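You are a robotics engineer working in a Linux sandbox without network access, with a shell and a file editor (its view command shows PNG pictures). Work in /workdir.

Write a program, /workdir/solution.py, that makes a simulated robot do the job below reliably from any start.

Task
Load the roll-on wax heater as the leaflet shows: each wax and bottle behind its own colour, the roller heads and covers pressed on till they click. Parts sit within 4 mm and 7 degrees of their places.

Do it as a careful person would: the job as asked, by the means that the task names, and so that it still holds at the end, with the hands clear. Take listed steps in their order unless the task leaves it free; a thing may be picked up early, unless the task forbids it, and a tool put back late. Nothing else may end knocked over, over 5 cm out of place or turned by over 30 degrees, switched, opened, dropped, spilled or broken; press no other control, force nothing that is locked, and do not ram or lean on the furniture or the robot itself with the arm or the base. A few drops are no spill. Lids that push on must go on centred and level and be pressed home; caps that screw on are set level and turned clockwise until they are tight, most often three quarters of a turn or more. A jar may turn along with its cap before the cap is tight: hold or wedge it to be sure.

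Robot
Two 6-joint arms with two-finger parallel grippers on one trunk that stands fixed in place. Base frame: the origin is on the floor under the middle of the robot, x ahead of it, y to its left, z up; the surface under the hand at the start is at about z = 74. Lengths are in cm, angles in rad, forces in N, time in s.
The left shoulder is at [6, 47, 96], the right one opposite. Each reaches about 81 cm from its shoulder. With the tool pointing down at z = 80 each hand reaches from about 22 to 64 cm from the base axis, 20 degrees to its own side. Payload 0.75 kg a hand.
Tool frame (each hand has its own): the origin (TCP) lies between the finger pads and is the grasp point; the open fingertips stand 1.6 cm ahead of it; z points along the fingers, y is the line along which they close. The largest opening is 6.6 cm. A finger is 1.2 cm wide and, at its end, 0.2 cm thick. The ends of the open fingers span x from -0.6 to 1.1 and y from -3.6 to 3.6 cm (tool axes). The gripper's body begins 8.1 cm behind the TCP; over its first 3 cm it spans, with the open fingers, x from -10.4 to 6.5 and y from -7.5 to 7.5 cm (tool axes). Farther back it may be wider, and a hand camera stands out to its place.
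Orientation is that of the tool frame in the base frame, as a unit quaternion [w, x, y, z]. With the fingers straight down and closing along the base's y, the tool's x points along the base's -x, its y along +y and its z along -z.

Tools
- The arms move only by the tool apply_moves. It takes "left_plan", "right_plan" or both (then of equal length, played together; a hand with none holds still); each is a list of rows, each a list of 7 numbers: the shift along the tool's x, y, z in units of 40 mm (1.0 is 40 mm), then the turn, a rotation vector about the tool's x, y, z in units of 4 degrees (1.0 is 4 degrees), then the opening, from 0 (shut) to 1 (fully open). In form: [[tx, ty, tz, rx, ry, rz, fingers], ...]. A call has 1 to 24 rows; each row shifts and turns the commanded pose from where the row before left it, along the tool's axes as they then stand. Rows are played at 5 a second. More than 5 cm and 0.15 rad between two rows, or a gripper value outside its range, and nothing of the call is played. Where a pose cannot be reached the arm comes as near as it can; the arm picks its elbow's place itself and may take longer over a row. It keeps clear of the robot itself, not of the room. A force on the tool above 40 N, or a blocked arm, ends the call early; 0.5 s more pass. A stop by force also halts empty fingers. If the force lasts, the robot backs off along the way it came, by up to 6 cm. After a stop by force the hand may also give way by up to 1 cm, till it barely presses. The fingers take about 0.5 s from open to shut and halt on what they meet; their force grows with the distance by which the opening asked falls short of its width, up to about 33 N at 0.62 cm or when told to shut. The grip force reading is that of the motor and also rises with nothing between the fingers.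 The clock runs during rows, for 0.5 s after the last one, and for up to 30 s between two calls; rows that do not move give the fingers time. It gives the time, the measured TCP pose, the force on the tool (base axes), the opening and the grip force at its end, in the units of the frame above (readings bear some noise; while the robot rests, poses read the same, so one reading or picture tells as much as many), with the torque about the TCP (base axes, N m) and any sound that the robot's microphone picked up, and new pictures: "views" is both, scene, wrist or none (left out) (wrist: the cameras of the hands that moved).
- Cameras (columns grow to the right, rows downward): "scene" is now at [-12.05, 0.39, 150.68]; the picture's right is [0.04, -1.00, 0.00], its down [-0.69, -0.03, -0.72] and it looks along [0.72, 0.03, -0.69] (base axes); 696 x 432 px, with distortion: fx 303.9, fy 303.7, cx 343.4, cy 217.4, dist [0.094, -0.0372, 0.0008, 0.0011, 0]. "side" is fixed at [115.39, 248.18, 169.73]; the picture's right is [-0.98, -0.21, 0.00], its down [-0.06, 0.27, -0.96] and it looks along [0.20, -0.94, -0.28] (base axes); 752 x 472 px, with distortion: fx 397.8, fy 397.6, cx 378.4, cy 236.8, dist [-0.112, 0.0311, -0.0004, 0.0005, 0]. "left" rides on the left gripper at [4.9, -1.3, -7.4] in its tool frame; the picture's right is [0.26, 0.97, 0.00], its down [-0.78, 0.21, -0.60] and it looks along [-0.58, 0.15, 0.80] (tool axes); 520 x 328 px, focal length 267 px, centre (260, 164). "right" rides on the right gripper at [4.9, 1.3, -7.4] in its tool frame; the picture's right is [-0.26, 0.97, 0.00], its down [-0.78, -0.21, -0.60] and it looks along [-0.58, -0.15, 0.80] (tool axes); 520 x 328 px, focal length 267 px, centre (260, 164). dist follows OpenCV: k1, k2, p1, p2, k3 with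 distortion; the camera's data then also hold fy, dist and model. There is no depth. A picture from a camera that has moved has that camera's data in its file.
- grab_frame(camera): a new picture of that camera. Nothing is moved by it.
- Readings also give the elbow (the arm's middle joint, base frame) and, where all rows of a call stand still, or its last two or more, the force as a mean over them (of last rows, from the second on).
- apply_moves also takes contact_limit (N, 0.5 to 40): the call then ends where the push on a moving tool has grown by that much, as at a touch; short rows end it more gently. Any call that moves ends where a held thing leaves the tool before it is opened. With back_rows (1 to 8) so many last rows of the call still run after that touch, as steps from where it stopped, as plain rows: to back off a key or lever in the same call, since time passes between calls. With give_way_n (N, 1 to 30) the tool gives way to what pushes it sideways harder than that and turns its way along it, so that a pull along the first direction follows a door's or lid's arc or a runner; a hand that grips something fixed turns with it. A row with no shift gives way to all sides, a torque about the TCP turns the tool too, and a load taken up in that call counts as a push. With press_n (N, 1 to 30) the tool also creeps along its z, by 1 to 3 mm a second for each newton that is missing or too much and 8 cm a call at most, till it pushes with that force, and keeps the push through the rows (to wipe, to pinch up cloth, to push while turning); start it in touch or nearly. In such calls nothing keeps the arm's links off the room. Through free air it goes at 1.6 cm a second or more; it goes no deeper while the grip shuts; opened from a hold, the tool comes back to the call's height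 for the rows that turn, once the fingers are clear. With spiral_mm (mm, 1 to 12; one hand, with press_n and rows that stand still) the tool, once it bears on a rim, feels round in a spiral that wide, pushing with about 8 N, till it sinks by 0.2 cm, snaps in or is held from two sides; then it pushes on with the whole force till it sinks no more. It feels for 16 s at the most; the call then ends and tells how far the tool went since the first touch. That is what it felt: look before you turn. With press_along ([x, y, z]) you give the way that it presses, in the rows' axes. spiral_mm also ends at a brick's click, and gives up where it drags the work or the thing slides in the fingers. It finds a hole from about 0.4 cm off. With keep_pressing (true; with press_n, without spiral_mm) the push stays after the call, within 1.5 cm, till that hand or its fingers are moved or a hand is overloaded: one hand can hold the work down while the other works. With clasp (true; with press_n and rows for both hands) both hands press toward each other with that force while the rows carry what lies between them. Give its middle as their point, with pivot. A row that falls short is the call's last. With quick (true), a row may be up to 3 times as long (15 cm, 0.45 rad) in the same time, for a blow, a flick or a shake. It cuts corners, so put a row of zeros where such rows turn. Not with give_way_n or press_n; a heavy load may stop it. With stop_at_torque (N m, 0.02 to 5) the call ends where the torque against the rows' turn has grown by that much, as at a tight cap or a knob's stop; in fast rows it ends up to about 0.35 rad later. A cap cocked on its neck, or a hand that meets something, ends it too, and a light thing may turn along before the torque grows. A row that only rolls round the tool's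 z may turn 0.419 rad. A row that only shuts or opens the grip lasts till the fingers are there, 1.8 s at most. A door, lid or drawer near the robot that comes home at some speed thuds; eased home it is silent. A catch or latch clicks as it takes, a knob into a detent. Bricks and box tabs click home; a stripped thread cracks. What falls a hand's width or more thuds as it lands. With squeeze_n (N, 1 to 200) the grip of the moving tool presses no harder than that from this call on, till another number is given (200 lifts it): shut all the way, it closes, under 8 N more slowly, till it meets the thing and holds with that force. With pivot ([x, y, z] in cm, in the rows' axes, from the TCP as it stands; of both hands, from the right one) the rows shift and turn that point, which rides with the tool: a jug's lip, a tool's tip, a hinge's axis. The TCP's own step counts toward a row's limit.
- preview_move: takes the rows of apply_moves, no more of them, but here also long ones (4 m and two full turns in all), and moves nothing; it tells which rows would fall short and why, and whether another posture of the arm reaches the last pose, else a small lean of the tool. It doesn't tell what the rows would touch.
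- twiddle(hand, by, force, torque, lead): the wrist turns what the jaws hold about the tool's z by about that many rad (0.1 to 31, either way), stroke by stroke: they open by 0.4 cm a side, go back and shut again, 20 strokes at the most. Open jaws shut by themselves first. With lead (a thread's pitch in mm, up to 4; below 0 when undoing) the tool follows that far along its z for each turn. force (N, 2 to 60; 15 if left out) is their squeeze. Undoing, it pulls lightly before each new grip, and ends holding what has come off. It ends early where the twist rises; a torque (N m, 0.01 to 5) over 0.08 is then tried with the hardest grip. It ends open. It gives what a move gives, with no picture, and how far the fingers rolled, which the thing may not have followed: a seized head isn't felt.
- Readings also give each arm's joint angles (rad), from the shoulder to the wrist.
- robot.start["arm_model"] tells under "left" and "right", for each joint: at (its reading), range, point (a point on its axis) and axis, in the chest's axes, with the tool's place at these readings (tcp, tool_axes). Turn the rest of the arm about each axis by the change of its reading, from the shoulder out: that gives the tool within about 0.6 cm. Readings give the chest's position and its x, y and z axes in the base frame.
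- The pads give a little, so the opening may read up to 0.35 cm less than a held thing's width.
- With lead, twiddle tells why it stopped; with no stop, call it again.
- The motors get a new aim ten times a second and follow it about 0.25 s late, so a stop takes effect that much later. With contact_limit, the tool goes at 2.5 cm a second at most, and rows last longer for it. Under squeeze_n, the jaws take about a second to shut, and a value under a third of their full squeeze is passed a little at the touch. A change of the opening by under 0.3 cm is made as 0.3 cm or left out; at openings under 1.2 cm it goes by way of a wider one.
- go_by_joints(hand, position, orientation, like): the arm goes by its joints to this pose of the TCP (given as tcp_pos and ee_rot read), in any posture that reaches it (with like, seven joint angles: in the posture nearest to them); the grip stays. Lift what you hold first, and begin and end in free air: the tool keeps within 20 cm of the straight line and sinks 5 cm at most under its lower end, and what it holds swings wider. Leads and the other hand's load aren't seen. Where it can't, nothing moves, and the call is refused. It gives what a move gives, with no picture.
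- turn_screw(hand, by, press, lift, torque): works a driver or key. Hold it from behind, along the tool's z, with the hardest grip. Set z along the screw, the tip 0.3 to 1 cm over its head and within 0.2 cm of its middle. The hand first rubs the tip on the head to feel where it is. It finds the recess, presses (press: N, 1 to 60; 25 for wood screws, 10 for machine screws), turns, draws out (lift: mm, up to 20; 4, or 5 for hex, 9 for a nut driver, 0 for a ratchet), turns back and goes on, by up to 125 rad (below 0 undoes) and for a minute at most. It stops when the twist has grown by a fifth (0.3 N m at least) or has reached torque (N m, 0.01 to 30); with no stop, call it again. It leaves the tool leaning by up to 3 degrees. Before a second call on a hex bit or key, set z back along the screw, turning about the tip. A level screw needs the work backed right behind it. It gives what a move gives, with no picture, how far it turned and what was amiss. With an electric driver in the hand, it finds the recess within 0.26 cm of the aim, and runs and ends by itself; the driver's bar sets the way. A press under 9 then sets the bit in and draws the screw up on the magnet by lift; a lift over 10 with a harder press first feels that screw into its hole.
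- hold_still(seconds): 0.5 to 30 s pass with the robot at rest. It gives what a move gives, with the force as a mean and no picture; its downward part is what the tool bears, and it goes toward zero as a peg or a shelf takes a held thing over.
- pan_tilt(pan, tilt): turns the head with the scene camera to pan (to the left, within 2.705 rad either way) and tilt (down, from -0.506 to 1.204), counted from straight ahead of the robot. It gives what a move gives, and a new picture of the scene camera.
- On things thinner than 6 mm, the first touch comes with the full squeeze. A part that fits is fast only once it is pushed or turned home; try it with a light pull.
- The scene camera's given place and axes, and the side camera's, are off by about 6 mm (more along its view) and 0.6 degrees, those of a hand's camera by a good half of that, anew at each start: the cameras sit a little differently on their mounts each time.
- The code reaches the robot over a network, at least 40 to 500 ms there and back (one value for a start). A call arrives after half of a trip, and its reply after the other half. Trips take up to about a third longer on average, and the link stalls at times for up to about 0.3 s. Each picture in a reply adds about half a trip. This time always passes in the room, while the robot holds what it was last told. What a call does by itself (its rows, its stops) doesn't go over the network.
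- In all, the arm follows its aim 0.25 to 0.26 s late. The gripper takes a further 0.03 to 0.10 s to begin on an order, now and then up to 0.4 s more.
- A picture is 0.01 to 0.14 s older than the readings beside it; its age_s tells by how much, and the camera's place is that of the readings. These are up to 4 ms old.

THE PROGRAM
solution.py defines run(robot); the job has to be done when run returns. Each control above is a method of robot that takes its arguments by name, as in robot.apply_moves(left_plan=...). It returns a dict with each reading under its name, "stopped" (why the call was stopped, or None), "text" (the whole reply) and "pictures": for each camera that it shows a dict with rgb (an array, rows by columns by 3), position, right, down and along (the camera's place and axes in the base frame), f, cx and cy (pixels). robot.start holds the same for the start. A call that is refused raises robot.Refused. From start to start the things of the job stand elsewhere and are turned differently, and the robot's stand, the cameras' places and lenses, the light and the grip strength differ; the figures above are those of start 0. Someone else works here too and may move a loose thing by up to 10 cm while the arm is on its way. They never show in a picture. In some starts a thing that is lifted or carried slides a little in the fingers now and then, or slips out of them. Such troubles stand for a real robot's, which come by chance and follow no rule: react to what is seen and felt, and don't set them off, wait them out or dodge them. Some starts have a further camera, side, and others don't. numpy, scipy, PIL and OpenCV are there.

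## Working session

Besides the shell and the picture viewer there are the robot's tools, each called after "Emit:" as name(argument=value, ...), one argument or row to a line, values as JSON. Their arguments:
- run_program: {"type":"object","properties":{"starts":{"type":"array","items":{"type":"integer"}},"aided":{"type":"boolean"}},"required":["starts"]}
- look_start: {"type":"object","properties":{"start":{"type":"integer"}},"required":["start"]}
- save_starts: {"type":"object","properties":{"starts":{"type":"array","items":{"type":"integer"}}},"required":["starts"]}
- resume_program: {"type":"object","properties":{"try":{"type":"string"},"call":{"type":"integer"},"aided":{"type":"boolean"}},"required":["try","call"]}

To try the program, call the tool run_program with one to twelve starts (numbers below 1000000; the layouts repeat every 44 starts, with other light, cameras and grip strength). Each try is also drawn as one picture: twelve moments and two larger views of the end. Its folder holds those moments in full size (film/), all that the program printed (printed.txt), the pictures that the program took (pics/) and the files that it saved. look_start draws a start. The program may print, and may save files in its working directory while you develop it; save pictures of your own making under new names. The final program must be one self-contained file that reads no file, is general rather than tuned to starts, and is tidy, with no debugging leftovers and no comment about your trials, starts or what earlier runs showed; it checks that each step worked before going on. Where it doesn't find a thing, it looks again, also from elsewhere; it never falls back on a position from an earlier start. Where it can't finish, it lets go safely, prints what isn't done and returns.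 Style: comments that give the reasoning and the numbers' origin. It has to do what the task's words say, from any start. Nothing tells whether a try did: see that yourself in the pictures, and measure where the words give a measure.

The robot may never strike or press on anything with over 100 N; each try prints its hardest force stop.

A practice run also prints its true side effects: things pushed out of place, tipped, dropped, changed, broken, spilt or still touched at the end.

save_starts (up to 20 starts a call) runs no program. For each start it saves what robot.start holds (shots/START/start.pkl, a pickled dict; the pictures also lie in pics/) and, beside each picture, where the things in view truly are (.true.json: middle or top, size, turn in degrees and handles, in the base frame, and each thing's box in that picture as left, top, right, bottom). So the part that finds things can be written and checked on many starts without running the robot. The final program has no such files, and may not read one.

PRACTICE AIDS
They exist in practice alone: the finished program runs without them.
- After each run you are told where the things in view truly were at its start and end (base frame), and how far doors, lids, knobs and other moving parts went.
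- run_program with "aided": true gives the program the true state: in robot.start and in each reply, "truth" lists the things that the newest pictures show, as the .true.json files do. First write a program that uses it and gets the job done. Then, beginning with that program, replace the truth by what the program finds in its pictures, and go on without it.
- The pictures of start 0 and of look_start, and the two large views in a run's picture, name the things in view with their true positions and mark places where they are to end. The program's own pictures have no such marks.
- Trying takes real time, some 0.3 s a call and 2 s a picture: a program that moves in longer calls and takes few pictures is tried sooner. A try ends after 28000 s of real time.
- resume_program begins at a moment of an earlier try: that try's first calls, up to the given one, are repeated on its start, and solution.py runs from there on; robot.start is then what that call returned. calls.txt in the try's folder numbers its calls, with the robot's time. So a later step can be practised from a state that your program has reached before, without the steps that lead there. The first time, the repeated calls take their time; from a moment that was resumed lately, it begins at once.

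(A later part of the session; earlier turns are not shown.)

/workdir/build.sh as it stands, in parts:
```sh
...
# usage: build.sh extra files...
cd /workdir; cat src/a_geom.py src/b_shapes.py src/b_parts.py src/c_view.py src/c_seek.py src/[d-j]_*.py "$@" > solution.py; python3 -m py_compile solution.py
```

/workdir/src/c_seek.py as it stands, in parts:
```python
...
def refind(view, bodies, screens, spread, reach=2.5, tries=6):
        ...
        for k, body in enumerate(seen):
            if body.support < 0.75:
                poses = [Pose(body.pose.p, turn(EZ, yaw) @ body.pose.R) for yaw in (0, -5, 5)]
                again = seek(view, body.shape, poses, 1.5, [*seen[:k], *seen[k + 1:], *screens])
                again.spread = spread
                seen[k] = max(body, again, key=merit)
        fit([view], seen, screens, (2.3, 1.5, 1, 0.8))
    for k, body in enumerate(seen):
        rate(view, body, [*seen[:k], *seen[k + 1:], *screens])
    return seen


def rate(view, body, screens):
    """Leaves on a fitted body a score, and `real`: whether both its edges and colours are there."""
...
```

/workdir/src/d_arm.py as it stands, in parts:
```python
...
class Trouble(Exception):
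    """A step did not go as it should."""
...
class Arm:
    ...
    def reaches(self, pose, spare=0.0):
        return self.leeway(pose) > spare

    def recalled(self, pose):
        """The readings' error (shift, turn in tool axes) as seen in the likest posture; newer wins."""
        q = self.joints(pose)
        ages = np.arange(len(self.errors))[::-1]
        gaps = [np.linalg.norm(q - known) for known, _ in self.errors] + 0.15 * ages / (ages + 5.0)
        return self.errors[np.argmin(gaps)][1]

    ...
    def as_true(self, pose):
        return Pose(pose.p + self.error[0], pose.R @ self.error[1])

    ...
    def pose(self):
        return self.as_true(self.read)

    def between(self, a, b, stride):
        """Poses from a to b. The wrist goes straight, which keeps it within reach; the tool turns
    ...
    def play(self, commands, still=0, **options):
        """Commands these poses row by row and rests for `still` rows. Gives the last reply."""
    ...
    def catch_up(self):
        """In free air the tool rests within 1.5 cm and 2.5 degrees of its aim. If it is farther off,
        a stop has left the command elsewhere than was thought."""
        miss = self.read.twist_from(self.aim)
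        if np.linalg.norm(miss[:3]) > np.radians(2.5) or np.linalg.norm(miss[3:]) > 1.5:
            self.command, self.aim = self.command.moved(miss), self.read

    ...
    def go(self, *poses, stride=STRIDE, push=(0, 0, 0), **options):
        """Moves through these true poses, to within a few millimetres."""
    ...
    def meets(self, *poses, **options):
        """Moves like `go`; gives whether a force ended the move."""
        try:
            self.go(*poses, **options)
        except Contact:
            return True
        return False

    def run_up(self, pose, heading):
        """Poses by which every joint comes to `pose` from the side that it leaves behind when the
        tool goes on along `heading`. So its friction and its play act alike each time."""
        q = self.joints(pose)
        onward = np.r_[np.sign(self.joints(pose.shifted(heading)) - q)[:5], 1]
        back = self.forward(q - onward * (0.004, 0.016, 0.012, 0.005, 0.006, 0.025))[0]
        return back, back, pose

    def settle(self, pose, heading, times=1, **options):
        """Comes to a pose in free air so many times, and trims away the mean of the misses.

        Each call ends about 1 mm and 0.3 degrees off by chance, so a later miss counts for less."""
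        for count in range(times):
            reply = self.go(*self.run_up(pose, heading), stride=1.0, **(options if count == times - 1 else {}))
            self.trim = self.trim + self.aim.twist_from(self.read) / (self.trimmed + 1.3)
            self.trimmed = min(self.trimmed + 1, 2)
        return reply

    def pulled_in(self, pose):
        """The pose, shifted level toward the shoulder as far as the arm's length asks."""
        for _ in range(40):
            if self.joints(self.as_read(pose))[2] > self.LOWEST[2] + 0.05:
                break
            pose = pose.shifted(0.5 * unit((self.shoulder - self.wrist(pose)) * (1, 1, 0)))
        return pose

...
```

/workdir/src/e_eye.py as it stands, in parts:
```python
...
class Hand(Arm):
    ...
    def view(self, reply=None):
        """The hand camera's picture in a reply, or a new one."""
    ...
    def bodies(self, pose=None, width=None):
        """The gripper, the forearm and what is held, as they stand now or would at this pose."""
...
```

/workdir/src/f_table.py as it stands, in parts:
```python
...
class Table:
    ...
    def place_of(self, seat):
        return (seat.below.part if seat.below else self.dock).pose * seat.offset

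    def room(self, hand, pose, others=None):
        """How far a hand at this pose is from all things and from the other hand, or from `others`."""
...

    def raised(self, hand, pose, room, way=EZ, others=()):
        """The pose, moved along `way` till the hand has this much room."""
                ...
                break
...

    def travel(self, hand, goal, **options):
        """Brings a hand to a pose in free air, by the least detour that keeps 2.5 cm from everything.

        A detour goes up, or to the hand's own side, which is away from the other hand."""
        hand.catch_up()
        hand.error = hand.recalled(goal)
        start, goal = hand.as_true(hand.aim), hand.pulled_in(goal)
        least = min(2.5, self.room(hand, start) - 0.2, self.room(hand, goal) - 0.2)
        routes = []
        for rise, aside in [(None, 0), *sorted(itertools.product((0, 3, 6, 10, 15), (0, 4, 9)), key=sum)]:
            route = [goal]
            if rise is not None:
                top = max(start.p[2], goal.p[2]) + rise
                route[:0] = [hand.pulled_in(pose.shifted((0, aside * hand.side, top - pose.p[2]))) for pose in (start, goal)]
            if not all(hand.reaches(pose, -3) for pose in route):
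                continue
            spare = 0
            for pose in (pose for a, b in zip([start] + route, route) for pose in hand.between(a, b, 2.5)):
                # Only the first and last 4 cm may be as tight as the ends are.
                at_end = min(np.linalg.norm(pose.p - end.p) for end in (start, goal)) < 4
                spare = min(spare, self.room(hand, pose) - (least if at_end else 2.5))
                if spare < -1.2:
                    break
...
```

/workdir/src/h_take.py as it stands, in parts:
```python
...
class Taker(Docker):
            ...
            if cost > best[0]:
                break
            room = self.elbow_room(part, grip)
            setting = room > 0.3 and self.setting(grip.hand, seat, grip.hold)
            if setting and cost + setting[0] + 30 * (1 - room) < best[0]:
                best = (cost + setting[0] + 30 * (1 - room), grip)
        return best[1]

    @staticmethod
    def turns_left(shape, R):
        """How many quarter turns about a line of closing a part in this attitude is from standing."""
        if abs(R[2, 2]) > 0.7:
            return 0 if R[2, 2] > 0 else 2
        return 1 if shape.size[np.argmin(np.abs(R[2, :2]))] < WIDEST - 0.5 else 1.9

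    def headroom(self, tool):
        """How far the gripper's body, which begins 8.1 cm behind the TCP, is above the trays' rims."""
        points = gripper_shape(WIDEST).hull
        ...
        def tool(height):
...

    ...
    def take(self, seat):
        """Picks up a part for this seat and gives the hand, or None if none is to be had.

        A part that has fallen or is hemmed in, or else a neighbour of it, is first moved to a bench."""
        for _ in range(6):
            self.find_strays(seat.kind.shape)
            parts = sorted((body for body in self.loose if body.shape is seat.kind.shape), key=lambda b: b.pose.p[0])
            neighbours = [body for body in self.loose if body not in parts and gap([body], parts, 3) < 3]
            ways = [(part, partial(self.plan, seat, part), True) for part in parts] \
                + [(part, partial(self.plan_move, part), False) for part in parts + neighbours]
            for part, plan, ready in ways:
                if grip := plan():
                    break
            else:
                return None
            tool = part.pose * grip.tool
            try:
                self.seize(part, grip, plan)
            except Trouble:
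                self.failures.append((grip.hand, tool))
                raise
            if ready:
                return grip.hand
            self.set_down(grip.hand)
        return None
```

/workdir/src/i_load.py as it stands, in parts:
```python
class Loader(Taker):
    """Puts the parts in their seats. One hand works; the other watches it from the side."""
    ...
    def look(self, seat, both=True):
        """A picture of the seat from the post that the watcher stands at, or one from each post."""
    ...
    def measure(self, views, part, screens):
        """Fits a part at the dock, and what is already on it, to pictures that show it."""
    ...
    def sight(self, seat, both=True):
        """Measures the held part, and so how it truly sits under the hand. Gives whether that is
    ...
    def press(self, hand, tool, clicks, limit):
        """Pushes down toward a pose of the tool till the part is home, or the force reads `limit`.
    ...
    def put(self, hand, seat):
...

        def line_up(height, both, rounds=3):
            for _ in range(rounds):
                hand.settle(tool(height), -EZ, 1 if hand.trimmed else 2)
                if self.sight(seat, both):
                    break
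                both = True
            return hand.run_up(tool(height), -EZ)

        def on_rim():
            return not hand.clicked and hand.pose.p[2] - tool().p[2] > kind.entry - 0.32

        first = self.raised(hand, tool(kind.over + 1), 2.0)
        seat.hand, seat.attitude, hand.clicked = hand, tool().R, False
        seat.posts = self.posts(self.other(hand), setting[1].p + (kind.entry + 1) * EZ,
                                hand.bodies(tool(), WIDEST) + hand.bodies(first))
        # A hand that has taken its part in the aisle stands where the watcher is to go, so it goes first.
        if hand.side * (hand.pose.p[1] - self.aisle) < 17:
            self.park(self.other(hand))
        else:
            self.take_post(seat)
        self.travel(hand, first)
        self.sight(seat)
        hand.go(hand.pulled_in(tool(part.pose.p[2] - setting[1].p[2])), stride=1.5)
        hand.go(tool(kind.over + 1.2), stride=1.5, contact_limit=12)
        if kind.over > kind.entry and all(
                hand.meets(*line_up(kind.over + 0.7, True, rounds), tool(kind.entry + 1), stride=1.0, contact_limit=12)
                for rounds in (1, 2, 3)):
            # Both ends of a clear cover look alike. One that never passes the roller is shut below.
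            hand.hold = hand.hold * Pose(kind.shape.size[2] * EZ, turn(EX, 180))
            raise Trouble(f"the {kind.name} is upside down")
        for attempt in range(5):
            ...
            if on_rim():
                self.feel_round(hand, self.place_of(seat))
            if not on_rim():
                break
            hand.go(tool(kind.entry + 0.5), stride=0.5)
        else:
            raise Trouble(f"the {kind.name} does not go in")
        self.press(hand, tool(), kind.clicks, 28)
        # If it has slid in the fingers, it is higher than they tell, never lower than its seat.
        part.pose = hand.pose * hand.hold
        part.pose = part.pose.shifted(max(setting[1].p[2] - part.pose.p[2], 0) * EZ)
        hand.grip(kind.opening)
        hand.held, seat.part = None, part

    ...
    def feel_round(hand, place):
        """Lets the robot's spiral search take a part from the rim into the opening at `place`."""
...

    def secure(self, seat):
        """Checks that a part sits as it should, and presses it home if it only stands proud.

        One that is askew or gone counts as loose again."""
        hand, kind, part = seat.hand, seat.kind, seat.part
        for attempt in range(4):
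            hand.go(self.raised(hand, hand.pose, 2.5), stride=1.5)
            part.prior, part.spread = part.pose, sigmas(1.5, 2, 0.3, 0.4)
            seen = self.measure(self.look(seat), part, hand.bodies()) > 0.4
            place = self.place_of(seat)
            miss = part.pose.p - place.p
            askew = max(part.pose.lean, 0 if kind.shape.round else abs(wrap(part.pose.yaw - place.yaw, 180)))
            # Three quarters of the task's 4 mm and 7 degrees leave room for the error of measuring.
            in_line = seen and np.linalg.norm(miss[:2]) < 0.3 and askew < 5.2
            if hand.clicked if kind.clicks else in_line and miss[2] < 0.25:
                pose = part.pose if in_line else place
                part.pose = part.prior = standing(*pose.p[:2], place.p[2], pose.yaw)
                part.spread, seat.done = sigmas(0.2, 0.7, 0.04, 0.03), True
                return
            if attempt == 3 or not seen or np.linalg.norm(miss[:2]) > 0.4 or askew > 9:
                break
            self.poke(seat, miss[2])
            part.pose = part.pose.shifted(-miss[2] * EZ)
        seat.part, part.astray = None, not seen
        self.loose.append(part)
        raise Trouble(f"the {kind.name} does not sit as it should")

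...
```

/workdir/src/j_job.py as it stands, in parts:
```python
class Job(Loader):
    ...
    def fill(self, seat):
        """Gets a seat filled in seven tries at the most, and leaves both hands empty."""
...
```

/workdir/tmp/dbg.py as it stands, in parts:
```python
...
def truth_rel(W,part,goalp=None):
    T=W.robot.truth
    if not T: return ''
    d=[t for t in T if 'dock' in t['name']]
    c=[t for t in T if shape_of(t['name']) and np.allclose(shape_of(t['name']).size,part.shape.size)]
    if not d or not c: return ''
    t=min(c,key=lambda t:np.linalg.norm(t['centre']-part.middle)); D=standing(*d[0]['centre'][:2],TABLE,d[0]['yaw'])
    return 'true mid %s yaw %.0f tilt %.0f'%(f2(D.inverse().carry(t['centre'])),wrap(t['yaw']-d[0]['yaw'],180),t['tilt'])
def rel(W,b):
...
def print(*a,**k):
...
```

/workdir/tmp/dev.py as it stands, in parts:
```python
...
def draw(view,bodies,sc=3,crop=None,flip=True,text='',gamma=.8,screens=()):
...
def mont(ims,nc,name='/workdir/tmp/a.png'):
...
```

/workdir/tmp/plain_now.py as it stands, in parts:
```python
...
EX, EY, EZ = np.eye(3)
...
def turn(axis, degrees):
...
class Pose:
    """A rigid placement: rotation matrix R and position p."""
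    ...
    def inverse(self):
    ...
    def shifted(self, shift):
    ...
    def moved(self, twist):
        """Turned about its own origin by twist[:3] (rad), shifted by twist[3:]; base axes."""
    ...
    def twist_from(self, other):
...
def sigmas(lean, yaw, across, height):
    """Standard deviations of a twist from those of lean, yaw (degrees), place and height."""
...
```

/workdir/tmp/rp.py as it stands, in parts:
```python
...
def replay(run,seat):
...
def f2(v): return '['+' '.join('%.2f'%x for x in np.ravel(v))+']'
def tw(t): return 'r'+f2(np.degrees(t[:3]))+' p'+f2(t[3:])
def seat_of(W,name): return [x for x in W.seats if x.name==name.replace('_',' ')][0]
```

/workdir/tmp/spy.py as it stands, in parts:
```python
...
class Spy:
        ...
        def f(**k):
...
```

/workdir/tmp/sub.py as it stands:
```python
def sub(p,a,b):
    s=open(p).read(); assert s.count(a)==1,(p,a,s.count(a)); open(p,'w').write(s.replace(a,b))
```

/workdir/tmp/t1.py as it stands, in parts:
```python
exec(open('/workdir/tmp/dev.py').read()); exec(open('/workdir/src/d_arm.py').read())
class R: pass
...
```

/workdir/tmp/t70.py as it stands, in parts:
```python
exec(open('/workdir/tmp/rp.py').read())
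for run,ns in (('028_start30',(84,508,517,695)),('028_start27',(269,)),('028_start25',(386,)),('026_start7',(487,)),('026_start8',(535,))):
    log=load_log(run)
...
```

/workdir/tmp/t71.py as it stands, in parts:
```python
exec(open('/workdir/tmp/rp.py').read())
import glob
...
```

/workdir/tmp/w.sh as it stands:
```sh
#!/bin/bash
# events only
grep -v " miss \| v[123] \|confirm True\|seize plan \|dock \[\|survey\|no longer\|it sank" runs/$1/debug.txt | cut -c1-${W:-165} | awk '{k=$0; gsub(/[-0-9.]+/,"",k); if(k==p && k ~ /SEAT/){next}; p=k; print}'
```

```bash
cd /workdir && cat tmp/dev.py; tmp/w.sh 028_start20 | head -20;  tmp/w.sh 028_start22 | sed -n 1,22p; tmp/w.sh 028_start23 | grep -B4 -A8 "confirm False"
```

```text
import pickle,json,sys,time,glob
for f in ('a_geom','b_shapes','b_parts','c_view','c_seek','d_arm','e_eye','f_table','g_survey','h_dock','h_take','i_load','j_job','spy'): exec(open(f'/workdir/{"tmp" if f=="spy" else "src"}/{f}.py').read())
def tool(r,h):
    q=r[h+'_ee_rot']; return Pose(r[h+'_tcp_pos'],Rotation.from_quat([*q[1:],q[0]]).as_matrix())
def draw(view,bodies,sc=3,crop=None,flip=True,text='',gamma=.8,screens=()):
    im=cv2.resize((255*(view.rgb[:,:,::-1]/255.)**gamma).astype('u1'),None,fx=sc,fy=sc,interpolation=cv2.INTER_CUBIC)
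    for b in bodies:
        t=Trace(view,b,[*bodies,*screens])
        if not len(t): continue
        t.search(3); w=t.misfit(.7)[2]
        for p,a,k in zip(t.pixels,t.along,w):
            p=(p+.5)*sc-.5
            cv2.line(im,tuple(((p-a*2)*8).astype(int)),tuple(((p+a*2)*8).astype(int)),(0,255,255) if k>.5 else (0,0,255),1,cv2.LINE_AA,3)
    if flip: im=im[::-1,::-1]
    if crop: x,y,w,h=[int(c*sc) for c in crop]; im=im[y:y+h,x:x+w]
    im=np.ascontiguousarray(im); cv2.putText(im,text,(5,20),0,.6,(0,255,255),1)
    return im
def mont(ims,nc,name='/workdir/tmp/a.png'):
    H=max(i.shape[0] for i in ims);W=max(i.shape[1] for i in ims)
    ims=[cv2.copyMakeBorder(i,0,H-i.shape[0],0,W-i.shape[1],0) for i in ims]
    while len(ims)%nc: ims.append(ims[0]*0)
    cv2.imwrite(name,np.vstack([np.hstack(ims[i:i+nc]) for i in range(0,len(ims),nc)]))
def truth_of(s):
    T={}
    for f in glob.glob(f'/workdir/shots/{s}/pics/*.true.json'):
        for t in json.load(open(f))['things']: T[(t['name'],tuple(t['centre']))]=t
    return list(T.values())
class Dummy:
    def __init__(s,start): s.start=start
def sweep_views(s,run='008'):
    st=pickle.load(open(f'/workdir/shots/{s}/start.pkl','rb')); rob=Dummy(st)
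    H={n:Hand(rob,n) for n in ('left','right')}
    for n,h in H.items(): h.calibrate(st['pictures'][n])
    V=[];T={}
    for r in pickle.load(open(f'/workdir/runs/{run}_start{s}/log.pkl','rb')):
        for n in r.get('pictures',{}):
            H[n].note(r); V.append(H[n].view(r))
            for t in r.get('truth',[]): T[(t['name'],tuple(np.round(t['centre'][:2],0)))]=t
    return H,V,list(T.values())
def true_bodies(T):
    B=[]
    for t in T:
        if shape_of(t['name']):
            b=Body(shape_of(t['name']),standing(*t['centre'][:2],t['foot_top_z'][0],t['yaw'])); b.name=t['name']; B.append(b)
    return B
def restored(run,seat):
    src=open('/workdir/tmp/dbg.py').read(); a=src.index('def restore('); b=src.index('STATE=None')
    g=dict(globals(),JOB=globals().get('Job',Loader)); exec(src[a:b],g)
    t,S=eval(open(f'/workdir/runs/{run}/state_{seat}.txt').read())
    log=load_log(run)
    st=pickle.load(open('/workdir/shots/0/start.pkl','rb'))
    r=[r for r in log if r.get('time')==t][-1]
    return g['restore'](Dummy(dict(st,**{k:v for k,v in r.items() if k!='pictures'})),S),log
def load_log(run):
    f=open(f'/workdir/runs/{run}/log.pkl','rb'); L=[]
    while True:
        try: x=pickle.load(f)
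        except Exception: return L
        if isinstance(x,list): return x
        L.append(x)
#27 SEAT honey hand piece t 112.0 cpu 39
  #28 confirm False [('[48.86 31.44 78.67]', True)]
  #29-31 inspect [48.94 31.53 78.48] lean 1 sc 0.77 -> [48.87 31.50 78.72] lean 1 sup 0.77 true [48.7, 31.7, 78.7] tilt 0 yaw -93.0
#56 SEAT rose hand piece t 202.5 cpu 59
#83 SEAT aloe hand piece t 271.3 cpu 66
#108 SEAT aloe cartridge t 338.5 cpu 72
#140 SEAT honey cartridge t 414.8 cpu 80
#174 SEAT rose cartridge t 493.4 cpu 90
#207 SEAT aloe roller head t 569.1 cpu 98
#232 SEAT rose roller head t 631.2 cpu 104
#256 SEAT honey roller head t 693.0 cpu 112
#284 SEAT aloe cover t 760.9 cpu 120
#322 SEAT rose cover t 863.2 cpu 135
#27 SEAT honey hand piece t 111.1 cpu 39
#53 SEAT rose hand piece t 177.8 cpu 45
#78 SEAT aloe hand piece t 241.6 cpu 52
  #81 confirm False [('[65.01 42.48 78.82]', True)]
  #85-87 inspect [65.44 41.57 78.49] lean 0 sc 0.75 -> [64.75 41.99 78.65] lean 2 sup 0.80 true [64.9, 41.7, 78.7] tilt 0 yaw -88.0
#122 SEAT aloe cartridge t 359.4 cpu 70
#154 SEAT honey cartridge t 429.7 cpu 78
#188 SEAT rose cartridge t 502.3 cpu 87
#222 SEAT aloe roller head t 574.9 cpu 94
#248 SEAT rose roller head t 631.1 cpu 101
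#272 SEAT honey roller head t 684.7 cpu 109
#298 SEAT aloe cover t 745.2 cpu 117
#333 SEAT rose cover t 831.1 cpu 131
#368 SEAT honey cover t 920.4 cpu 147
#406 SEAT blue bottle t 1033.6 cpu 201
#431 SEAT purple bottle t 1126.5 cpu 213
#82 SEAT aloe hand piece t 255.2 cpu 46
#112 SEAT aloe cartridge t 330.5 cpu 52
#146 SEAT honey cartridge t 416.0 cpu 61
#192 SEAT rose cartridge t 511.5 cpu 69
  #193 confirm False [('[65.16 -39.09 79.76]', True)]
  #195-197 inspect [64.84 -38.86 79.55] lean 1 sc 0.89 -> [64.86 -39.02 79.66] lean 0 sup 0.82 true [64.9, -39.0, 79.7] tilt 0 yaw -89.0
#235 SEAT aloe roller head t 625.9 cpu 86
#263 SEAT rose roller head t 695.9 cpu 94
#289 SEAT honey roller head t 761.6 cpu 103
#316 SEAT aloe cover t 833.0 cpu 112
```

```bash
cd /workdir && cat > tmp/t72.py <<'E'
exec(open('/workdir/tmp/rp.py').read())
class Done(Exception): pass
ims=[]
for run,name in (('028_start20','honey_hand_piece'),('028_start22','aloe_hand_piece'),('028_start23','rose_cartridge')):
    W,log=replay(run,name)
    old=refind
    def refind(view,group,screens,spread,**k):
        f0=view.frame
        seen=old(view,group,screens,spread,**k)
        print(run,W.robot.i,'frame chg',tw(view.frame.twist_from(f0)))
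        for a,b in zip(group,seen): print('  ',f2(a.middle),'->',f2(b.middle),'yaw %.0f'%b.pose.yaw,'sup %.2f sh %.0f ed %.2f col %.2f sc %.2f'%(b.support,b.shown,b.edges,b.colours,b.score),b.real)
        if not all(b.real for b in seen) :
            print([ (t['name'],t['centre'],t['yaw']) for t in W.robot.last['truth']])
            ims.append(draw(view,seen,2,screens=screens,text=run)); 
            raise Done
        return seen
    try: W.take(seat_of(W,name))
    except Done: pass
    refind=old
mont(ims,2)
E
python3 tmp/t72.py
```

```text
028_start20 28 frame chg r[-0.18 0.34 -0.64] p[0.02 0.02 0.08]
   [55.71 20.76 77.30] -> [55.73 20.99 77.10] yaw 84 sup 0.70 sh 51 ed 0.45 col 0.98 sc 0.76 True
   [49.01 20.48 77.31] -> [48.73 21.11 77.26] yaw 90 sup 0.73 sh 41 ed 0.47 col 0.89 sc 0.71 True
   [41.95 31.87 79.13] -> [41.67 31.93 79.11] yaw -0 sup 0.81 sh 39 ed 0.52 col 0.92 sc 0.75 True
   [41.89 20.83 77.33] -> [41.77 20.85 77.18] yaw 94 sup 0.70 sh 43 ed 0.34 col 0.82 sc 0.59 True
   [48.86 31.44 78.67] -> [48.66 31.72 78.81] yaw 87 sup 0.73 sh 69 ed 0.43 col 0.18 sc 0.45 False
   [55.80 31.46 78.65] -> [55.56 31.78 78.74] yaw 89 sup 0.78 sh 105 ed 0.35 col 0.81 sc 0.68 True
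   [62.74 31.43 78.63] -> [62.43 31.84 78.70] yaw 92 sup 0.69 sh 74 ed 0.31 col 0.85 sc 0.63 True
[('wax heater dock', [28.0, 0.5, 75.7], -92.0), ('wax hand piece', [48.7, 31.7, 78.7], -93.0), ('honey wax cartridge', [55.3, -43.6, 79.7], -93.0), ('wax hand piece', [55.6, 31.8, 78.7], -90.0), ('rose wax cartridge', [62.1, -44.6, 79.7], -97.0), ('wax hand piece', [62.5, 31.9, 78.7], -87.0), ('aloe wax cartridge', [48.5, -42.7, 79.7], -101.0), ('wax cleanser bottle', [41.7, 31.9, 79.2], -99.0), ('wax oil bottle', [41.6, -42.1, 79.2], -88.0), ('roller head', [43.1, -31.2, 75.8], -103.0), ('heater cover', [41.9, 20.9, 77.4], -85.0), ('roller head', [49.9, -32.1, 75.8], -97.0), ('heater cover', [48.8, 21.0, 77.4], -90.0), ('roller head', [56.8, -33.0, 75.8], -91.0), ('heater cover', [55.7, 21.1, 77.4], -95.0), ('heater tray', [52.1, 26.5, 74.6], -89.0)]
028_start22 80 frame chg r[0.40 2.33 -0.29] p[0.01 0.00 -0.22]
   [64.96 41.89 78.78] -> [65.01 42.48 78.82] yaw 96 sup 0.55 sh 67 ed 0.36 col 0.47 sc 0.50 True
028_start22 81 frame chg r[0.58 -2.58 0.23] p[-0.01 0.00 0.16]
   [65.01 42.48 78.82] -> [65.13 41.85 78.85] yaw 93 sup 0.79 sh 72 ed 0.42 col 0.23 sc 0.46 False
[('wax heater dock', [28.1, 0.1, 75.7], -91.0), ('wax hand piece', [29.0, 8.1, 79.6], 89.0), ('honey wax cartridge', [55.7, -34.1, 79.7], -91.0), ('wax hand piece', [28.9, 0.1, 79.6], -91.0), ('rose wax cartridge', [62.5, -34.9, 79.7], -95.0), ('wax hand piece', [64.9, 41.7, 78.7], -88.0), ('aloe wax cartridge', [48.8, -33.3, 79.7], -99.0), ('wax cleanser bottle', [44.2, 42.0, 79.2], -100.0), ('wax oil bottle', [41.9, -32.9, 79.2], -86.0), ('roller head', [43.1, -21.9, 75.8], -101.0), ('heater cover', [44.2, 31.0, 77.4], -86.0), ('roller head', [50.0, -22.7, 75.8], -95.0), ('heater cover', [51.1, 31.0, 77.4], -91.0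), ('roller head', [56.8, -23.5, 75.8], -89.0), ('heater cover', [58.0, 31.0, 77.4], -96.0), ('heater tray', [54.5, 36.5, 74.6], -90.0)]
028_start23 193 frame chg r[1.05 0.36 -0.02] p[-0.10 -0.09 0.22]
   [65.16 -39.09 79.76] -> [64.88 -39.08 79.74] yaw 91 sup 0.76 sh 46 ed 0.48 col 0.28 sc 0.49 False
[('wax heater dock', [28.3, 0.2, 75.7], -87.0), ('wax hand piece', [28.6, 8.2, 79.6], 93.0), ('honey wax cartridge', [28.6, 8.2, 81.2], 93.0), ('wax hand piece', [29.1, 0.3, 79.6], 94.0), ('rose wax cartridge', [64.9, -39.0, 79.7], -89.0), ('wax hand piece', [29.5, -7.8, 79.6], -87.0), ('aloe wax cartridge', [29.4, -7.8, 81.2], 93.0), ('wax cleanser bottle', [44.2, 37.0, 79.2], -100.0), ('wax oil bottle', [44.2, -39.3, 79.2], -80.0), ('roller head', [44.2, -28.3, 75.8], -95.0), ('heater cover', [44.2, 26.0, 77.4], -86.0), ('roller head', [51.1, -28.3, 75.8], -89.0), ('heater cover', [51.1, 26.0, 77.4], -91.0), ('roller head', [58.0, -28.3, 75.8], -83.0), ('heater cover', [58.0, 26.0, 77.4], -96.0), ('wax tray', [54.5, -33.5, 74.6], -90.0)]
```

```bash
cd /workdir && cat > tmp/t73.py <<'E'
exec(open('/workdir/tmp/rp.py').read())
class Done(Exception): pass
W,log=replay('028_start30','honey_hand_piece')
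W.fill(W.seats[0]); print(W.robot.i)
old=Loader.secure
def secure(W,seat):
    hand,part=seat.hand,seat.part
    hand.go(W.raised(hand, hand.pose, 2.5), stride=1.5)
    views=W.look(seat); print(W.robot.i)
    rel=part.pose
    print([ (t['name'],t['centre'],t['yaw'],t['tilt']) for t in W.robot.last['truth'] if 'piece' in t['name']], f2(part.middle))
    keep=[(b,b.pose) for b in W.loaded]
    def show(tag,vs): print(tag,f2(part.middle),'lean %.1f sup %.2f/%.0f'%(part.pose.lean,part.support,part.shown))
    for sp in (sigmas(1.5,2,.3,.4),sigmas(8,4,1,1)):
      for axis,ang in ((EX,0),(EX,12),(EX,-12),(EY,12),(EY,-12)):
        for b,p in keep: b.pose=p
        vs=[copy.copy(v) for v in views]
        m=part.middle
        part.pose=rel*Pose(R=turn(axis,ang)); part.pose=part.prior=part.pose.shifted(m-part.middle); part.spread=sp
        t=time.time(); W.measure(vs,part,hand.bodies()); show('%s %s %d %.1fs'%(sp[3],axis,ang,time.time()-t),vs)
    raise Done
Loader.secure=secure
try: W.fill(W.seats[1])
except Done: pass
E
python3 tmp/t73.py 2>&1 | tail -20
```

```text
1.0 [0. 1. 0.] -12 0.4s [30.02 -1.36 80.34] lean 17.2 sup 0.72/183
rose hand piece: 
218
[('wax hand piece', [30.4, 7.2, 79.6], -93.0, 0), ('wax hand piece', [30.0, -1.7, 80.4], -93.0, 17), ('wax hand piece', [30.0, -0.9, 89.5], 87.0, 1)] [30.02 -1.36 80.34]
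0.3 [1. 0. 0.] 0 0.3s [30.03 -1.34 80.30] lean 16.9 sup 0.70/183
0.3 [1. 0. 0.] 12 0.3s [29.96 -1.35 80.31] lean 20.3 sup 0.46/197
0.3 [1. 0. 0.] -12 0.3s [30.08 -1.53 80.80] lean 17.4 sup 0.53/193
0.3 [0. 1. 0.] 12 0.3s [30.02 -1.52 80.45] lean 8.9 sup 0.45/181
0.3 [0. 1. 0.] -12 0.3s [30.01 -1.34 80.34] lean 17.9 sup 0.68/184
1.0 [1. 0. 0.] 0 0.3s [30.03 -1.34 80.30] lean 16.9 sup 0.70/183
1.0 [1. 0. 0.] 12 0.3s [30.02 -1.34 80.30] lean 16.9 sup 0.70/183
1.0 [1. 0. 0.] -12 0.4s [29.97 -1.53 80.80] lean 16.3 sup 0.58/185
1.0 [0. 1. 0.] 12 0.3s [30.03 -1.34 80.30] lean 16.9 sup 0.70/183
1.0 [0. 1. 0.] -12 0.3s [30.03 -1.34 80.30] lean 17.0 sup 0.70/183
rose hand piece: 
rose hand piece: 'left'
rose hand piece: 'left'
rose hand piece: 'left'
rose hand piece: the dock is not where it was
rose hand piece: 'left'
```

```bash
cd /workdir && python3 tmp/t73.py 2>&1 | head -14
```

```text
64
95
[('wax hand piece', [30.4, 7.2, 79.6], -93.0, 0), ('wax hand piece', [30.0, -1.7, 80.4], -93.0, 17), ('wax hand piece', [69.9, 36.7, 78.7], -88.0, 0)] [29.86 -1.23 80.74]
0.3 [1. 0. 0.] 0 0.4s [30.03 -1.60 80.52] lean 7.0 sup 0.44/181
0.3 [1. 0. 0.] 12 0.4s [29.72 -1.71 81.04] lean 12.1 sup 0.38/198
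0.3 [1. 0. 0.] -12 0.6s [30.28 -1.63 80.12] lean 14.1 sup 0.43/179
0.3 [0. 1. 0.] 12 0.4s [29.67 -1.61 81.31] lean 11.7 sup 0.38/176
0.3 [0. 1. 0.] -12 0.4s [30.02 -1.36 80.33] lean 16.9 sup 0.72/183
1.0 [1. 0. 0.] 0 0.4s [30.02 -1.36 80.34] lean 17.2 sup 0.72/183
1.0 [1. 0. 0.] 12 0.4s [29.85 -1.70 81.13] lean 13.5 sup 0.42/202
1.0 [1. 0. 0.] -12 0.4s [30.24 -1.57 80.22] lean 15.0 sup 0.46/183
1.0 [0. 1. 0.] 12 0.4s [28.30 -0.68 81.08] lean 19.1 sup 0.42/184
1.0 [0. 1. 0.] -12 0.4s [30.02 -1.36 80.34] lean 17.2 sup 0.72/183
rose hand piece: 
```

```bash
cd /workdir && cat > tmp/e1.py <<'E'
exec(open('tmp/sub.py').read())
sub('src/d_arm.py','''    def settle(self, pose, heading, times=1, **options):
        """Comes to a pose in free air so many times, and trims away the mean of the misses.

        Each call ends about 1 mm and 0.3 degrees off by chance, so a later miss counts for less."""
        for count in range(times):
            reply = self.go(*self.run_up(pose, heading), stride=1.0, **(options if count == times - 1 else {}))
            self.trim = self.trim + self.aim.twist_from(self.read) / (self.trimmed + 1.3)
            self.trimmed = min(self.trimmed + 1, 2)
        return reply
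''','''    def settle(self, pose, heading, **options):
        """Comes to a pose in free air, and trims away the mean of the misses so far.

        Each call ends about 1 mm and 0.3 degrees off by chance, so a later miss counts for less."""
        reply = self.go(*self.run_up(pose, heading), stride=1.0, **options)
        self.trim = self.trim + self.aim.twist_from(self.read) / (self.trimmed + 1.3)
        self.trimmed = min(self.trimmed + 1, 2)
        return reply

    def steady(self, pose):
        """Settles twice from above at a new place, where earlier misses count for little."""
        self.trimmed = 0
        for _ in range(2):
            self.settle(pose, -EZ)
''')
sub('src/i_load.py','''        def line_up(height, both, rounds=3):
            for _ in range(rounds):
                hand.settle(tool(height), -EZ, 1 if hand.trimmed else 2)
                if self.sight(seat, both):
                    break
                both = True
            return hand.run_up(tool(height), -EZ)

        def on_rim():
            return not hand.clicked and hand.pose.p[2] - tool().p[2] > kind.entry - 0.32

        first = self.raised(hand, tool(kind.over + 1), 2.0)
''','''        first = self.raised(hand, tool(kind.over + 1), 2.5)
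''')
a=open('src/i_load.py').read()
i=a.index('        hand.go(hand.pulled_in(tool(part.pose.p[2] - setting'); j=a.index('        # If it has slid in the fingers, it is higher')
a=a[:i]+'''        for attempt in range(4):
            # Under a load the arm sags by up to 2 cm. That is trimmed away up here, clear of all rims.
            hand.steady(hand.pulled_in(tool(first.p[2] - tool().p[2])))
            if self.enter(seat, tool, attempt > 0):
                self.press(hand, tool(), kind.clicks, 28)
                # A part that has jammed askew would tip over if it were let go.
                if kind.clicks or hand.pose.p[2] - tool().p[2] < 0.5 + 0.2 * attempt:
                    break
            hand.go(hand.pulled_in(hand.pose.shifted((first.p[2] - hand.pose.p[2]) * EZ)), stride=1.0)
            self.sight(seat)
        else:
            raise Trouble(f"the {kind.name} does not go in")
'''+a[j:]
i=a.index('    @staticmethod\n    def feel_round'); j=a.index('    def secure(')
a=a[:i]+'''    def enter(self, seat, tool, careful):
        """Lines the held part up and lowers it into the mouth of its seat. Gives whether it went in.

        `tool` gives the tool's pose for a height of the part above its seat."""
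        hand, kind = seat.hand, seat.kind

        def line_up(height, both, rounds=3):
            hand.steady(tool(height))
            for left in range(rounds)[::-1]:
                if self.sight(seat, both) or not left:
                    return hand.run_up(tool(height), -EZ)
                hand.settle(tool(height), -EZ)
                both = True

        def on_rim():
            return not hand.clicked and hand.pose.p[2] - tool().p[2] > kind.entry - 0.32

        hand.go(hand.pulled_in(tool(kind.over + 1.2)), stride=1.5, contact_limit=12)
        if kind.over > kind.entry and all(
                hand.meets(*line_up(kind.over + 0.7, True, rounds), tool(kind.entry + 1), stride=1.0, contact_limit=12)
                for rounds in (1, 2, 3)):
            # Both ends of a clear cover look alike. One that never passes the roller is shut below.
            hand.hold = hand.hold * Pose(kind.shape.size[2] * EZ, turn(EX, 180))
            raise Trouble(f"the {kind.name} is upside down")
        # A part that meets a rim instead of the opening stays behind by the 7 mm of this try.
        hand.go(*line_up(kind.entry + 0.5, careful), tool(kind.entry - 0.7), stride=0.5)
        if on_rim():
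            hand.go(tool(kind.entry - 0.7), push=-4 * EZ)
        if on_rim():
            hand.feel_round()
            if on_rim():
                return False
            # The part has found the opening, so that is where it is.
            part = hand.pose * hand.hold
            hand.hold = hand.pose.inverse() * part.shifted((self.place_of(seat).p - part.p) * (1, 1, 0))
        return True

    def find_seated(self, seat):
        """Measures a part that has been let go in its seat, and gives whether it is to be seen.

        If it fits badly there it may have tipped, but a looser fit has to be clearly better."""
        part, views, fits = seat.part, self.look(seat), []
        part.prior = part.pose
        for part.spread, handicap in ((sigmas(1.5, 2, 0.3, 0.4), 0), (sigmas(8, 4, 1, 1), 0.1)):
            part.pose = part.prior
            fits.append((self.measure(views, part, seat.hand.bodies()) - handicap, part.pose))
            if fits[0][0] > 0.6:
                break
        support, part.pose = max(fits, key=lambda f: f[0])
        return support > 0.4

'''+a[j:]
open('src/i_load.py','w').write(a)
sub('src/i_load.py','''            part.prior, part.spread = part.pose, sigmas(1.5, 2, 0.3, 0.4)
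            seen = self.measure(self.look(seat), part, hand.bodies()) > 0.4
''','''            seen = self.find_seated(seat)
''')
sub('src/d_arm.py','''    def pulled_in(self, pose):''','''    def feel_round(self):
        """Presses down and lets the robot's spiral search take the held part from a rim into its hole."""
        # A search that has found the hole ends as a stop.
        with suppress(Trouble):
            self.play([], still=2, press_n=9, spiral_mm=4, press_along=list(map(float, -self.pose.R[2])))
            # One that runs out of time leaves the command aside, where it has last led the tool.
            aside = self.read.twist_from(self.aim) * (1, 1, 1, 1, 1, 0)
            self.command, self.aim = self.command.moved(aside), self.aim.moved(aside)

    def pulled_in(self, pose):''')
sub('src/c_seek.py','''        rate(view, body, [*seen[:k], *seen[k + 1:], *screens])
    return seen''','''        rate(view, body, [*seen[:k], *seen[k + 1:], *screens])
        # From straight above little of a part's colour shows; where it is expected, its edges will do.
        body.real |= body.support > 0.68 and body.edges > 0.38 and body.shown > 30
    return seen''')
sub('src/h_take.py','''            neighbours = [body''','''            # One that lies askew in the seat has to go first.
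            parts = [body for body in parts if np.linalg.norm((body.middle - self.place_of(seat).p)[:2]) < 3] or parts
            neighbours = [body''')
a=open('src/f_table.py').read()
i=a.index('    def travel('); j=a.index('            if not all(hand.reaches(pose, -3)')
a=a[:i]+'''    def routes(self, hand, start, goal):
        """Ways to a goal, the best first. A detour goes up, or aside and away from the other hand."""
        if hand.held:
            # A part is carried low for as long as there is room, so that it cannot fall far.
            steps = [start]
            for pose in hand.between(start, goal, 2.5)[:-1]:
                pose = self.raised(hand, pose.shifted((steps[-1].p[2] - pose.p[2]) * EZ), 3.5)
                rise = pose.p[2] - steps[-1].p[2]
                steps += [steps[-1].shifted(rise * EZ), pose] if rise > 0.7 else [pose]
            yield [*steps[1:], goal]
        yield [goal]
        for rise, aside in sorted(itertools.product((0, 3, 6, 10, 15), (0, 4, 9)), key=sum):
            top = max(start.p[2], goal.p[2]) + rise
            yield [*(hand.pulled_in(end.shifted((0, aside * hand.side, top - end.p[2]))) for end in (start, goal)), goal]

    def travel(self, hand, goal, **options):
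        """Brings a hand to a pose in free air, by the first route that keeps 2.5 cm from everything."""
        hand.catch_up()
        hand.error = hand.recalled(goal)
        start, goal = hand.as_true(hand.aim), hand.pulled_in(goal)
        least = min(2.5, self.room(hand, start) - 0.2, self.room(hand, goal) - 0.2)
        routes = []
        for route in self.routes(hand, start, goal):
'''+a[j:]
open('src/f_table.py','w').write(a)
E
python3 tmp/e1.py; grep -n "settle(" src/*.py; sed -n '/def put/,/def enter/p' src/i_load.py; cat tmp/dry.py; cat tmp/both.sh; tail -30 tmp/dry_before.txt
```

```text
src/d_arm.py:192:    def settle(self, pose, heading, **options):
src/d_arm.py:205:            self.settle(pose, -EZ)
src/h_dock.py:97:        hand.settle(hand.pulled_in((way[0] * grip).shifted(2.5 * EZ)), -EZ)
src/h_take.py:205:            self.confirm(hand, hand.settle(tool.shifted(way), tool.R[:, 2], views="wrist"), part)
src/h_take.py:249:        hand.settle(tool(1.5), -EZ)
src/i_load.py:183:                hand.settle(tool(height), -EZ)
src/i_load.py:259:        hand.settle(tool.shifted((height + 0.8) * EZ), -EZ)
    def put(self, hand, seat):
        """Brings the held part into its seat and lets go of it."""
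        kind, part = seat.kind, hand.held
        setting = self.setting(hand, seat, hand.hold, spare=2)
        if setting is None:
            raise Trouble(f"the {kind.name} cannot be brought to its seat in this grip")
        way_round = self.place_of(seat).inverse() * setting[1]

        def tool(height=0):
            return (self.place_of(seat) * way_round).shifted(height * EZ) * hand.hold.inverse()

        first = self.raised(hand, tool(kind.over + 1), 2.5)
        seat.hand, seat.attitude, hand.clicked = hand, tool().R, False
        seat.posts = self.posts(self.other(hand), setting[1].p + (kind.entry + 1) * EZ,
                                hand.bodies(tool(), WIDEST) + hand.bodies(first))
        # A hand that has taken its part in the aisle stands where the watcher is to go, so it goes first.
        if hand.side * (hand.pose.p[1] - self.aisle) < 17:
            self.park(self.other(hand))
        else:
            self.take_post(seat)
        self.travel(hand, first)
        self.sight(seat)
        for attempt in range(4):
            # Under a load the arm sags by up to 2 cm. That is trimmed away up here, clear of all rims.
            hand.steady(hand.pulled_in(tool(first.p[2] - tool().p[2])))
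            if self.enter(seat, tool, attempt > 0):
                self.press(hand, tool(), kind.clicks, 28)
                # A part that has jammed askew would tip over if it were let go.
                if kind.clicks or hand.pose.p[2] - tool().p[2] < 0.5 + 0.2 * attempt:
                    break
            hand.go(hand.pulled_in(hand.pose.shifted((first.p[2] - hand.pose.p[2]) * EZ)), stride=1.0)
            self.sight(seat)
        else:
            raise Trouble(f"the {kind.name} does not go in")
        # If it has slid in the fingers, it is higher than they tell, never lower than its seat.
        part.pose = hand.pose * hand.hold
        part.pose = part.pose.shifted(max(setting[1].p[2] - part.pose.p[2], 0) * EZ)
        hand.grip(kind.opening)
        hand.held, seat.part = None, part

    def enter(self, seat, tool, careful):
exec(open('/workdir/tmp/rp.py').read())
Arm.LAG=Arm.LAG*0; Arm.STIFFNESS=Arm.STIFFNESS*1e6
class Sim:
    def __init__(s,st): s.start=st; s.P={n:tool(st,n) for n in ('left','right')}; s.w={'left':6.6,'right':6.6}; s.n=0; s.rows=0
    def reply(s):
        r=dict(stopped=None,text='',heard='snap',pictures={})
        for n,p in s.P.items():
            q=Rotation.from_matrix(p.R).as_quat(); r.update({n+'_tcp_pos':p.p,n+'_ee_rot':[q[3],*q[:3]],n+'_opening':s.w[n],n+'_force':[0,0,0]})
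        return r
    def apply_moves(s,**k):
        s.n+=1
        for n in s.P:
            for row in k.get(n+'_plan',[]):
                s.rows+=1; s.P[n]=s.P[n]*Pose(4*np.array(row[:3]),Rotation.from_rotvec(np.radians(4*np.array(row[3:6]))).as_matrix()); s.w[n]=row[6]*6.6 or s.thick
        return s.reply()
    Refused=KeyError
def world(s,seed):
    rng=np.random.default_rng(seed); st=pickle.load(open(f'shots/{s}/start.pkl','rb'))
    Hand.calibrate=lambda h,p:setattr(h,'mount',Pose((4.9,-1.3*h.side,-7.4)))
    W=Job(Sim(st)); B=true_bodies(truth_of(s)); K={h.name:(rng.normal(size=3)*1.6,rng.normal(size=(3,6))*1.2,rng.uniform(0,6,6)) for h in W.hands}
    def see(h):
        a,b,c=K[h.name]; q=h.joints(h.read); h.error=(rng.normal(size=3)*.1,Rotation.from_rotvec(np.radians(a+b@np.sin(q+c)+rng.normal(size=3)*.5)).as_matrix()); h.errors.append((q,h.error))
    key={'piece':'honey hand piece','roller':'honey roller head','cover':'honey cover','clean':'blue bottle','oil':'purple bottle','honey':'honey cartridge','rose':'rose cartridge','aloe':'aloe cartridge'}
    for b in B:
        if 'dock' in b.name: W.dock=b; continue
        b.shape=seat_of(W,[v for k,v in key.items() if k in b.name][0]).kind.shape
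        if not any(np.linalg.norm(b.pose.p-x.pose.p)<1 for x in W.loose): W.loose.append(b)
    W.confirm=lambda h,r,p:(see(h),True)[1]
    W.sight_dock=lambda h,r:(see(h),True)[1]
    W.watch=lambda w,r=None:see(w); W.search=lambda s:None; ys=np.array([b.pose.p[1] for b in W.loose])-W.dock.pose.p[1]; W.aisle=W.dock.pose.p[1]+(ys[ys>0].min()+ys[ys<0].max())/2; W.half=(ys[ys>0].min()-ys[ys<0].max())/2
    def sight(seat,both=True):
        h=seat.hand; W.look(seat,both)
        h.hold=(h.hold*Pose(rng.normal(size=3)*.08,Rotation.from_rotvec(np.radians(rng.normal(size=3)*(2 if not h.trimmed else .2))).as_matrix())); h.held.pose=h.pose*h.hold; return True
    W.sight=sight
    def measure(v,p,s): return 1
    W.measure=measure
    W.find_dock=lambda:[W.park(h) for h in W.hands]
    W.home=standing(*(W.HOME.p+rng.uniform(-1,1,3)*(1,1,0)),-90+rng.normal()*2)
    return W
if __name__=='__main__':
  for s in range(int(sys.argv[1]),int(sys.argv[2]) if len(sys.argv)>2 else 40,2):
    W=world(s,s+int(sys.argv[3]) if len(sys.argv)>3 else s); t0=time.time(); out=f'{s} n{len(W.loose)}'
    try:
        W.find_dock(); W.robot.thick=4.9; W.slide_dock()
    except Trouble as e: out+=f' DOCK {e}'
    W.move_load(W.home)
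    for seat in W.seats:
        W.robot.thick=seat.kind.thickness-.1; W.set_down=lambda h:(_ for _ in ()).throw(Trouble('needs move'))
        try:
            h=W.take(seat); tilt=np.degrees(np.arcsin(h.hold.R[0,2])); W.put(h,seat); W.secure(seat); out+=f' {h.name[0]}{tilt:.0f}'
        except Trouble as e:
            import traceback
            if any(b.shape is seat.kind.shape for b in W.loose) or any(h.held for h in W.hands) or seat.part: out+=f' [{seat.name}: {e} @{[f.name for f in traceback.extract_tb(e.__traceback__)][1:]}]'
            c=sorted((b for b in W.loose if b.shape is seat.kind.shape),key=lambda b:b.pose.p[0])
            if c and not seat.part and not any(h.held for h in W.hands): W.loose.remove(c[0])
            seat.part=Body(seat.kind.shape,W.place_of(seat))
            for h in W.hands: h.held=None; h.read=h.aim=h.command=W.robot.P[h.name]=Pose((24,52*h.side,100),DOWN)
    print(out,'| calls',W.robot.n,'rows',W.robot.rows,'%.0fs'%(time.time()-t0),flush=True)
#!/bin/bash
f=$1; shift
OMP_NUM_THREADS=1 python3 $f 0 "$@" > tmp/o1 2>&1 & OMP_NUM_THREADS=1 python3 $f 1 "$@" > tmp/o2 2>&1; wait; cat tmp/o1 tmp/o2
20 n14 l0 l0 l-10 r0 r25 r0 r0 r0 r-18 l-10 l0 l0 l10 r-10 | calls 335 rows 2752 30s
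22 n14 l0 l0 l-18 r0 r-25 r0 r0 r0 r-18 l10 l0 l0 l-10 r-10 | calls 346 rows 2863 31s
24 n14 l0 l0 l-10 r0 r-18 r0 r0 r0 r18 l-10 l0 l0 l10 r-10 | calls 341 rows 2813 29s
26 n14 l0 l0 l-18 r0 r-25 r10 r0 r0 r18 l-25 l0 l0 l-10 r10 | calls 340 rows 2755 29s
28 n14 l0 l0 l10 r0 r25 r0 r0 r0 r-18 l-18 l0 l0 l10 r10 | calls 353 rows 2928 33s
30 n14 l0 l0 l-10 r0 r25 r0 r0 r0 r-18 l-18 l0 l0 l10 r10 | calls 351 rows 2929 32s
32 n14 l0 l0 l18 r0 r-18 r0 r0 r0 r-18 l-18 l0 l0 l10 r10 | calls 347 rows 2905 32s
34 n14 l0 l0 l-18 r0 r18 r0 r0 r0 r10 l-18 l0 l0 l-10 r10 | calls 345 rows 2854 28s
36 n14 l0 l0 l-18 r0 r18 r0 r0 r0 r-10 l18 l0 l0 l10 r-10 | calls 365 rows 2974 29s
38 n14 l0 l0 l-10 r0 r-25 r0 r0 r0 r-10 l-18 l0 l0 l-10 r10 | calls 351 rows 2851 29s
1 n14 l0 l0 l-10 r0 r-18 r0 r0 r0 r18 l-18 l0 l0 l10 r-10 | calls 342 rows 2795 34s
3 n14 l0 l0 l10 r0 r25 r0 r0 r0 r18 l-18 l0 l0 l10 r-10 | calls 350 rows 2901 36s
5 n14 l0 l0 l-10 r0 r18 r0 r0 r0 r-18 l-18 l0 l0 l-10 r10 | calls 353 rows 2875 34s
7 n14 l0 l0 l-10 r0 r-18 r0 r0 r0 r-18 l-18 l0 l0 l-10 r10 | calls 339 rows 2747 35s
9 n14 l0 l0 l18 r0 r-18 r0 r0 r0 r-10 l-18 l0 l0 l10 r10 | calls 341 rows 2830 32s
11 n14 l0 l0 l-18 r0 r25 r0 r0 r0 r-18 l-18 l0 l0 l10 r10 | calls 351 rows 2969 36s
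13 n14 l0 l0 l-18 r0 r18 r0 r0 r0 r-18 l18 l0 l0 l-10 r10 | calls 354 rows 2849 33s
15 n14 l0 l0 l10 r0 r25 r0 r0 r0 r-18 l-25 l0 l0 l-10 r10 | calls 353 rows 2945 35s
17 n14 l0 l0 l-10 r0 r-25 r0 r0 r0 r25 l-18 l0 l0 l10 r-10 | calls 356 rows 2945 30s
19 n14 l0 l0 l-18 r0 r18 r10 r0 r0 r10 l-25 l0 l0 l-10 r-10 | calls 338 rows 2773 32s
21 n14 l0 l0 l18 r0 r18 r0 r0 r0 r18 l-18 l0 l0 l10 r10 | calls 353 rows 2926 32s
23 n14 l0 l0 l-10 r0 r-18 r0 r0 r0 r-10 l-18 l0 l0 l-10 r10 | calls 337 rows 2749 29s
25 n14 l0 l0 l18 r0 r25 r0 r0 r0 r-18 l-18 l0 l0 l10 r-10 | calls 357 rows 3012 33s
27 n14 l0 l0 l-10 r0 r18 r0 r0 r0 r-18 l-10 l0 l0 l10 r-10 | calls 349 rows 2859 30s
29 n14 l0 l0 l18 r0 r-18 r0 r0 r0 r-18 l-18 l0 l0 l-10 r10 | calls 355 rows 2960 31s
31 n14 l0 l0 l10 r0 r-18 r0 r0 r0 r-10 l18 l0 l0 l10 r-10 | calls 360 rows 2992 33s
33 n14 l0 l0 l-18 r0 r-18 r0 r0 r0 r-10 l-18 l0 l0 l-10 r10 | calls 357 rows 2970 32s
35 n14 l0 l0 l-10 r0 r18 r0 r0 r0 r-18 l-18 l0 l0 l10 r-10 | calls 355 rows 2893 29s
37 n14 l0 l0 l18 r0 r18 r0 r0 r0 r10 l-18 l0 l0 l10 r-10 | calls 346 rows 2825 28s
39 n14 l0 l0 l18 r0 r18 r-18 r0 r0 r18 l-18 l0 l0 l10 r10 | calls 355 rows 2906 29s
```

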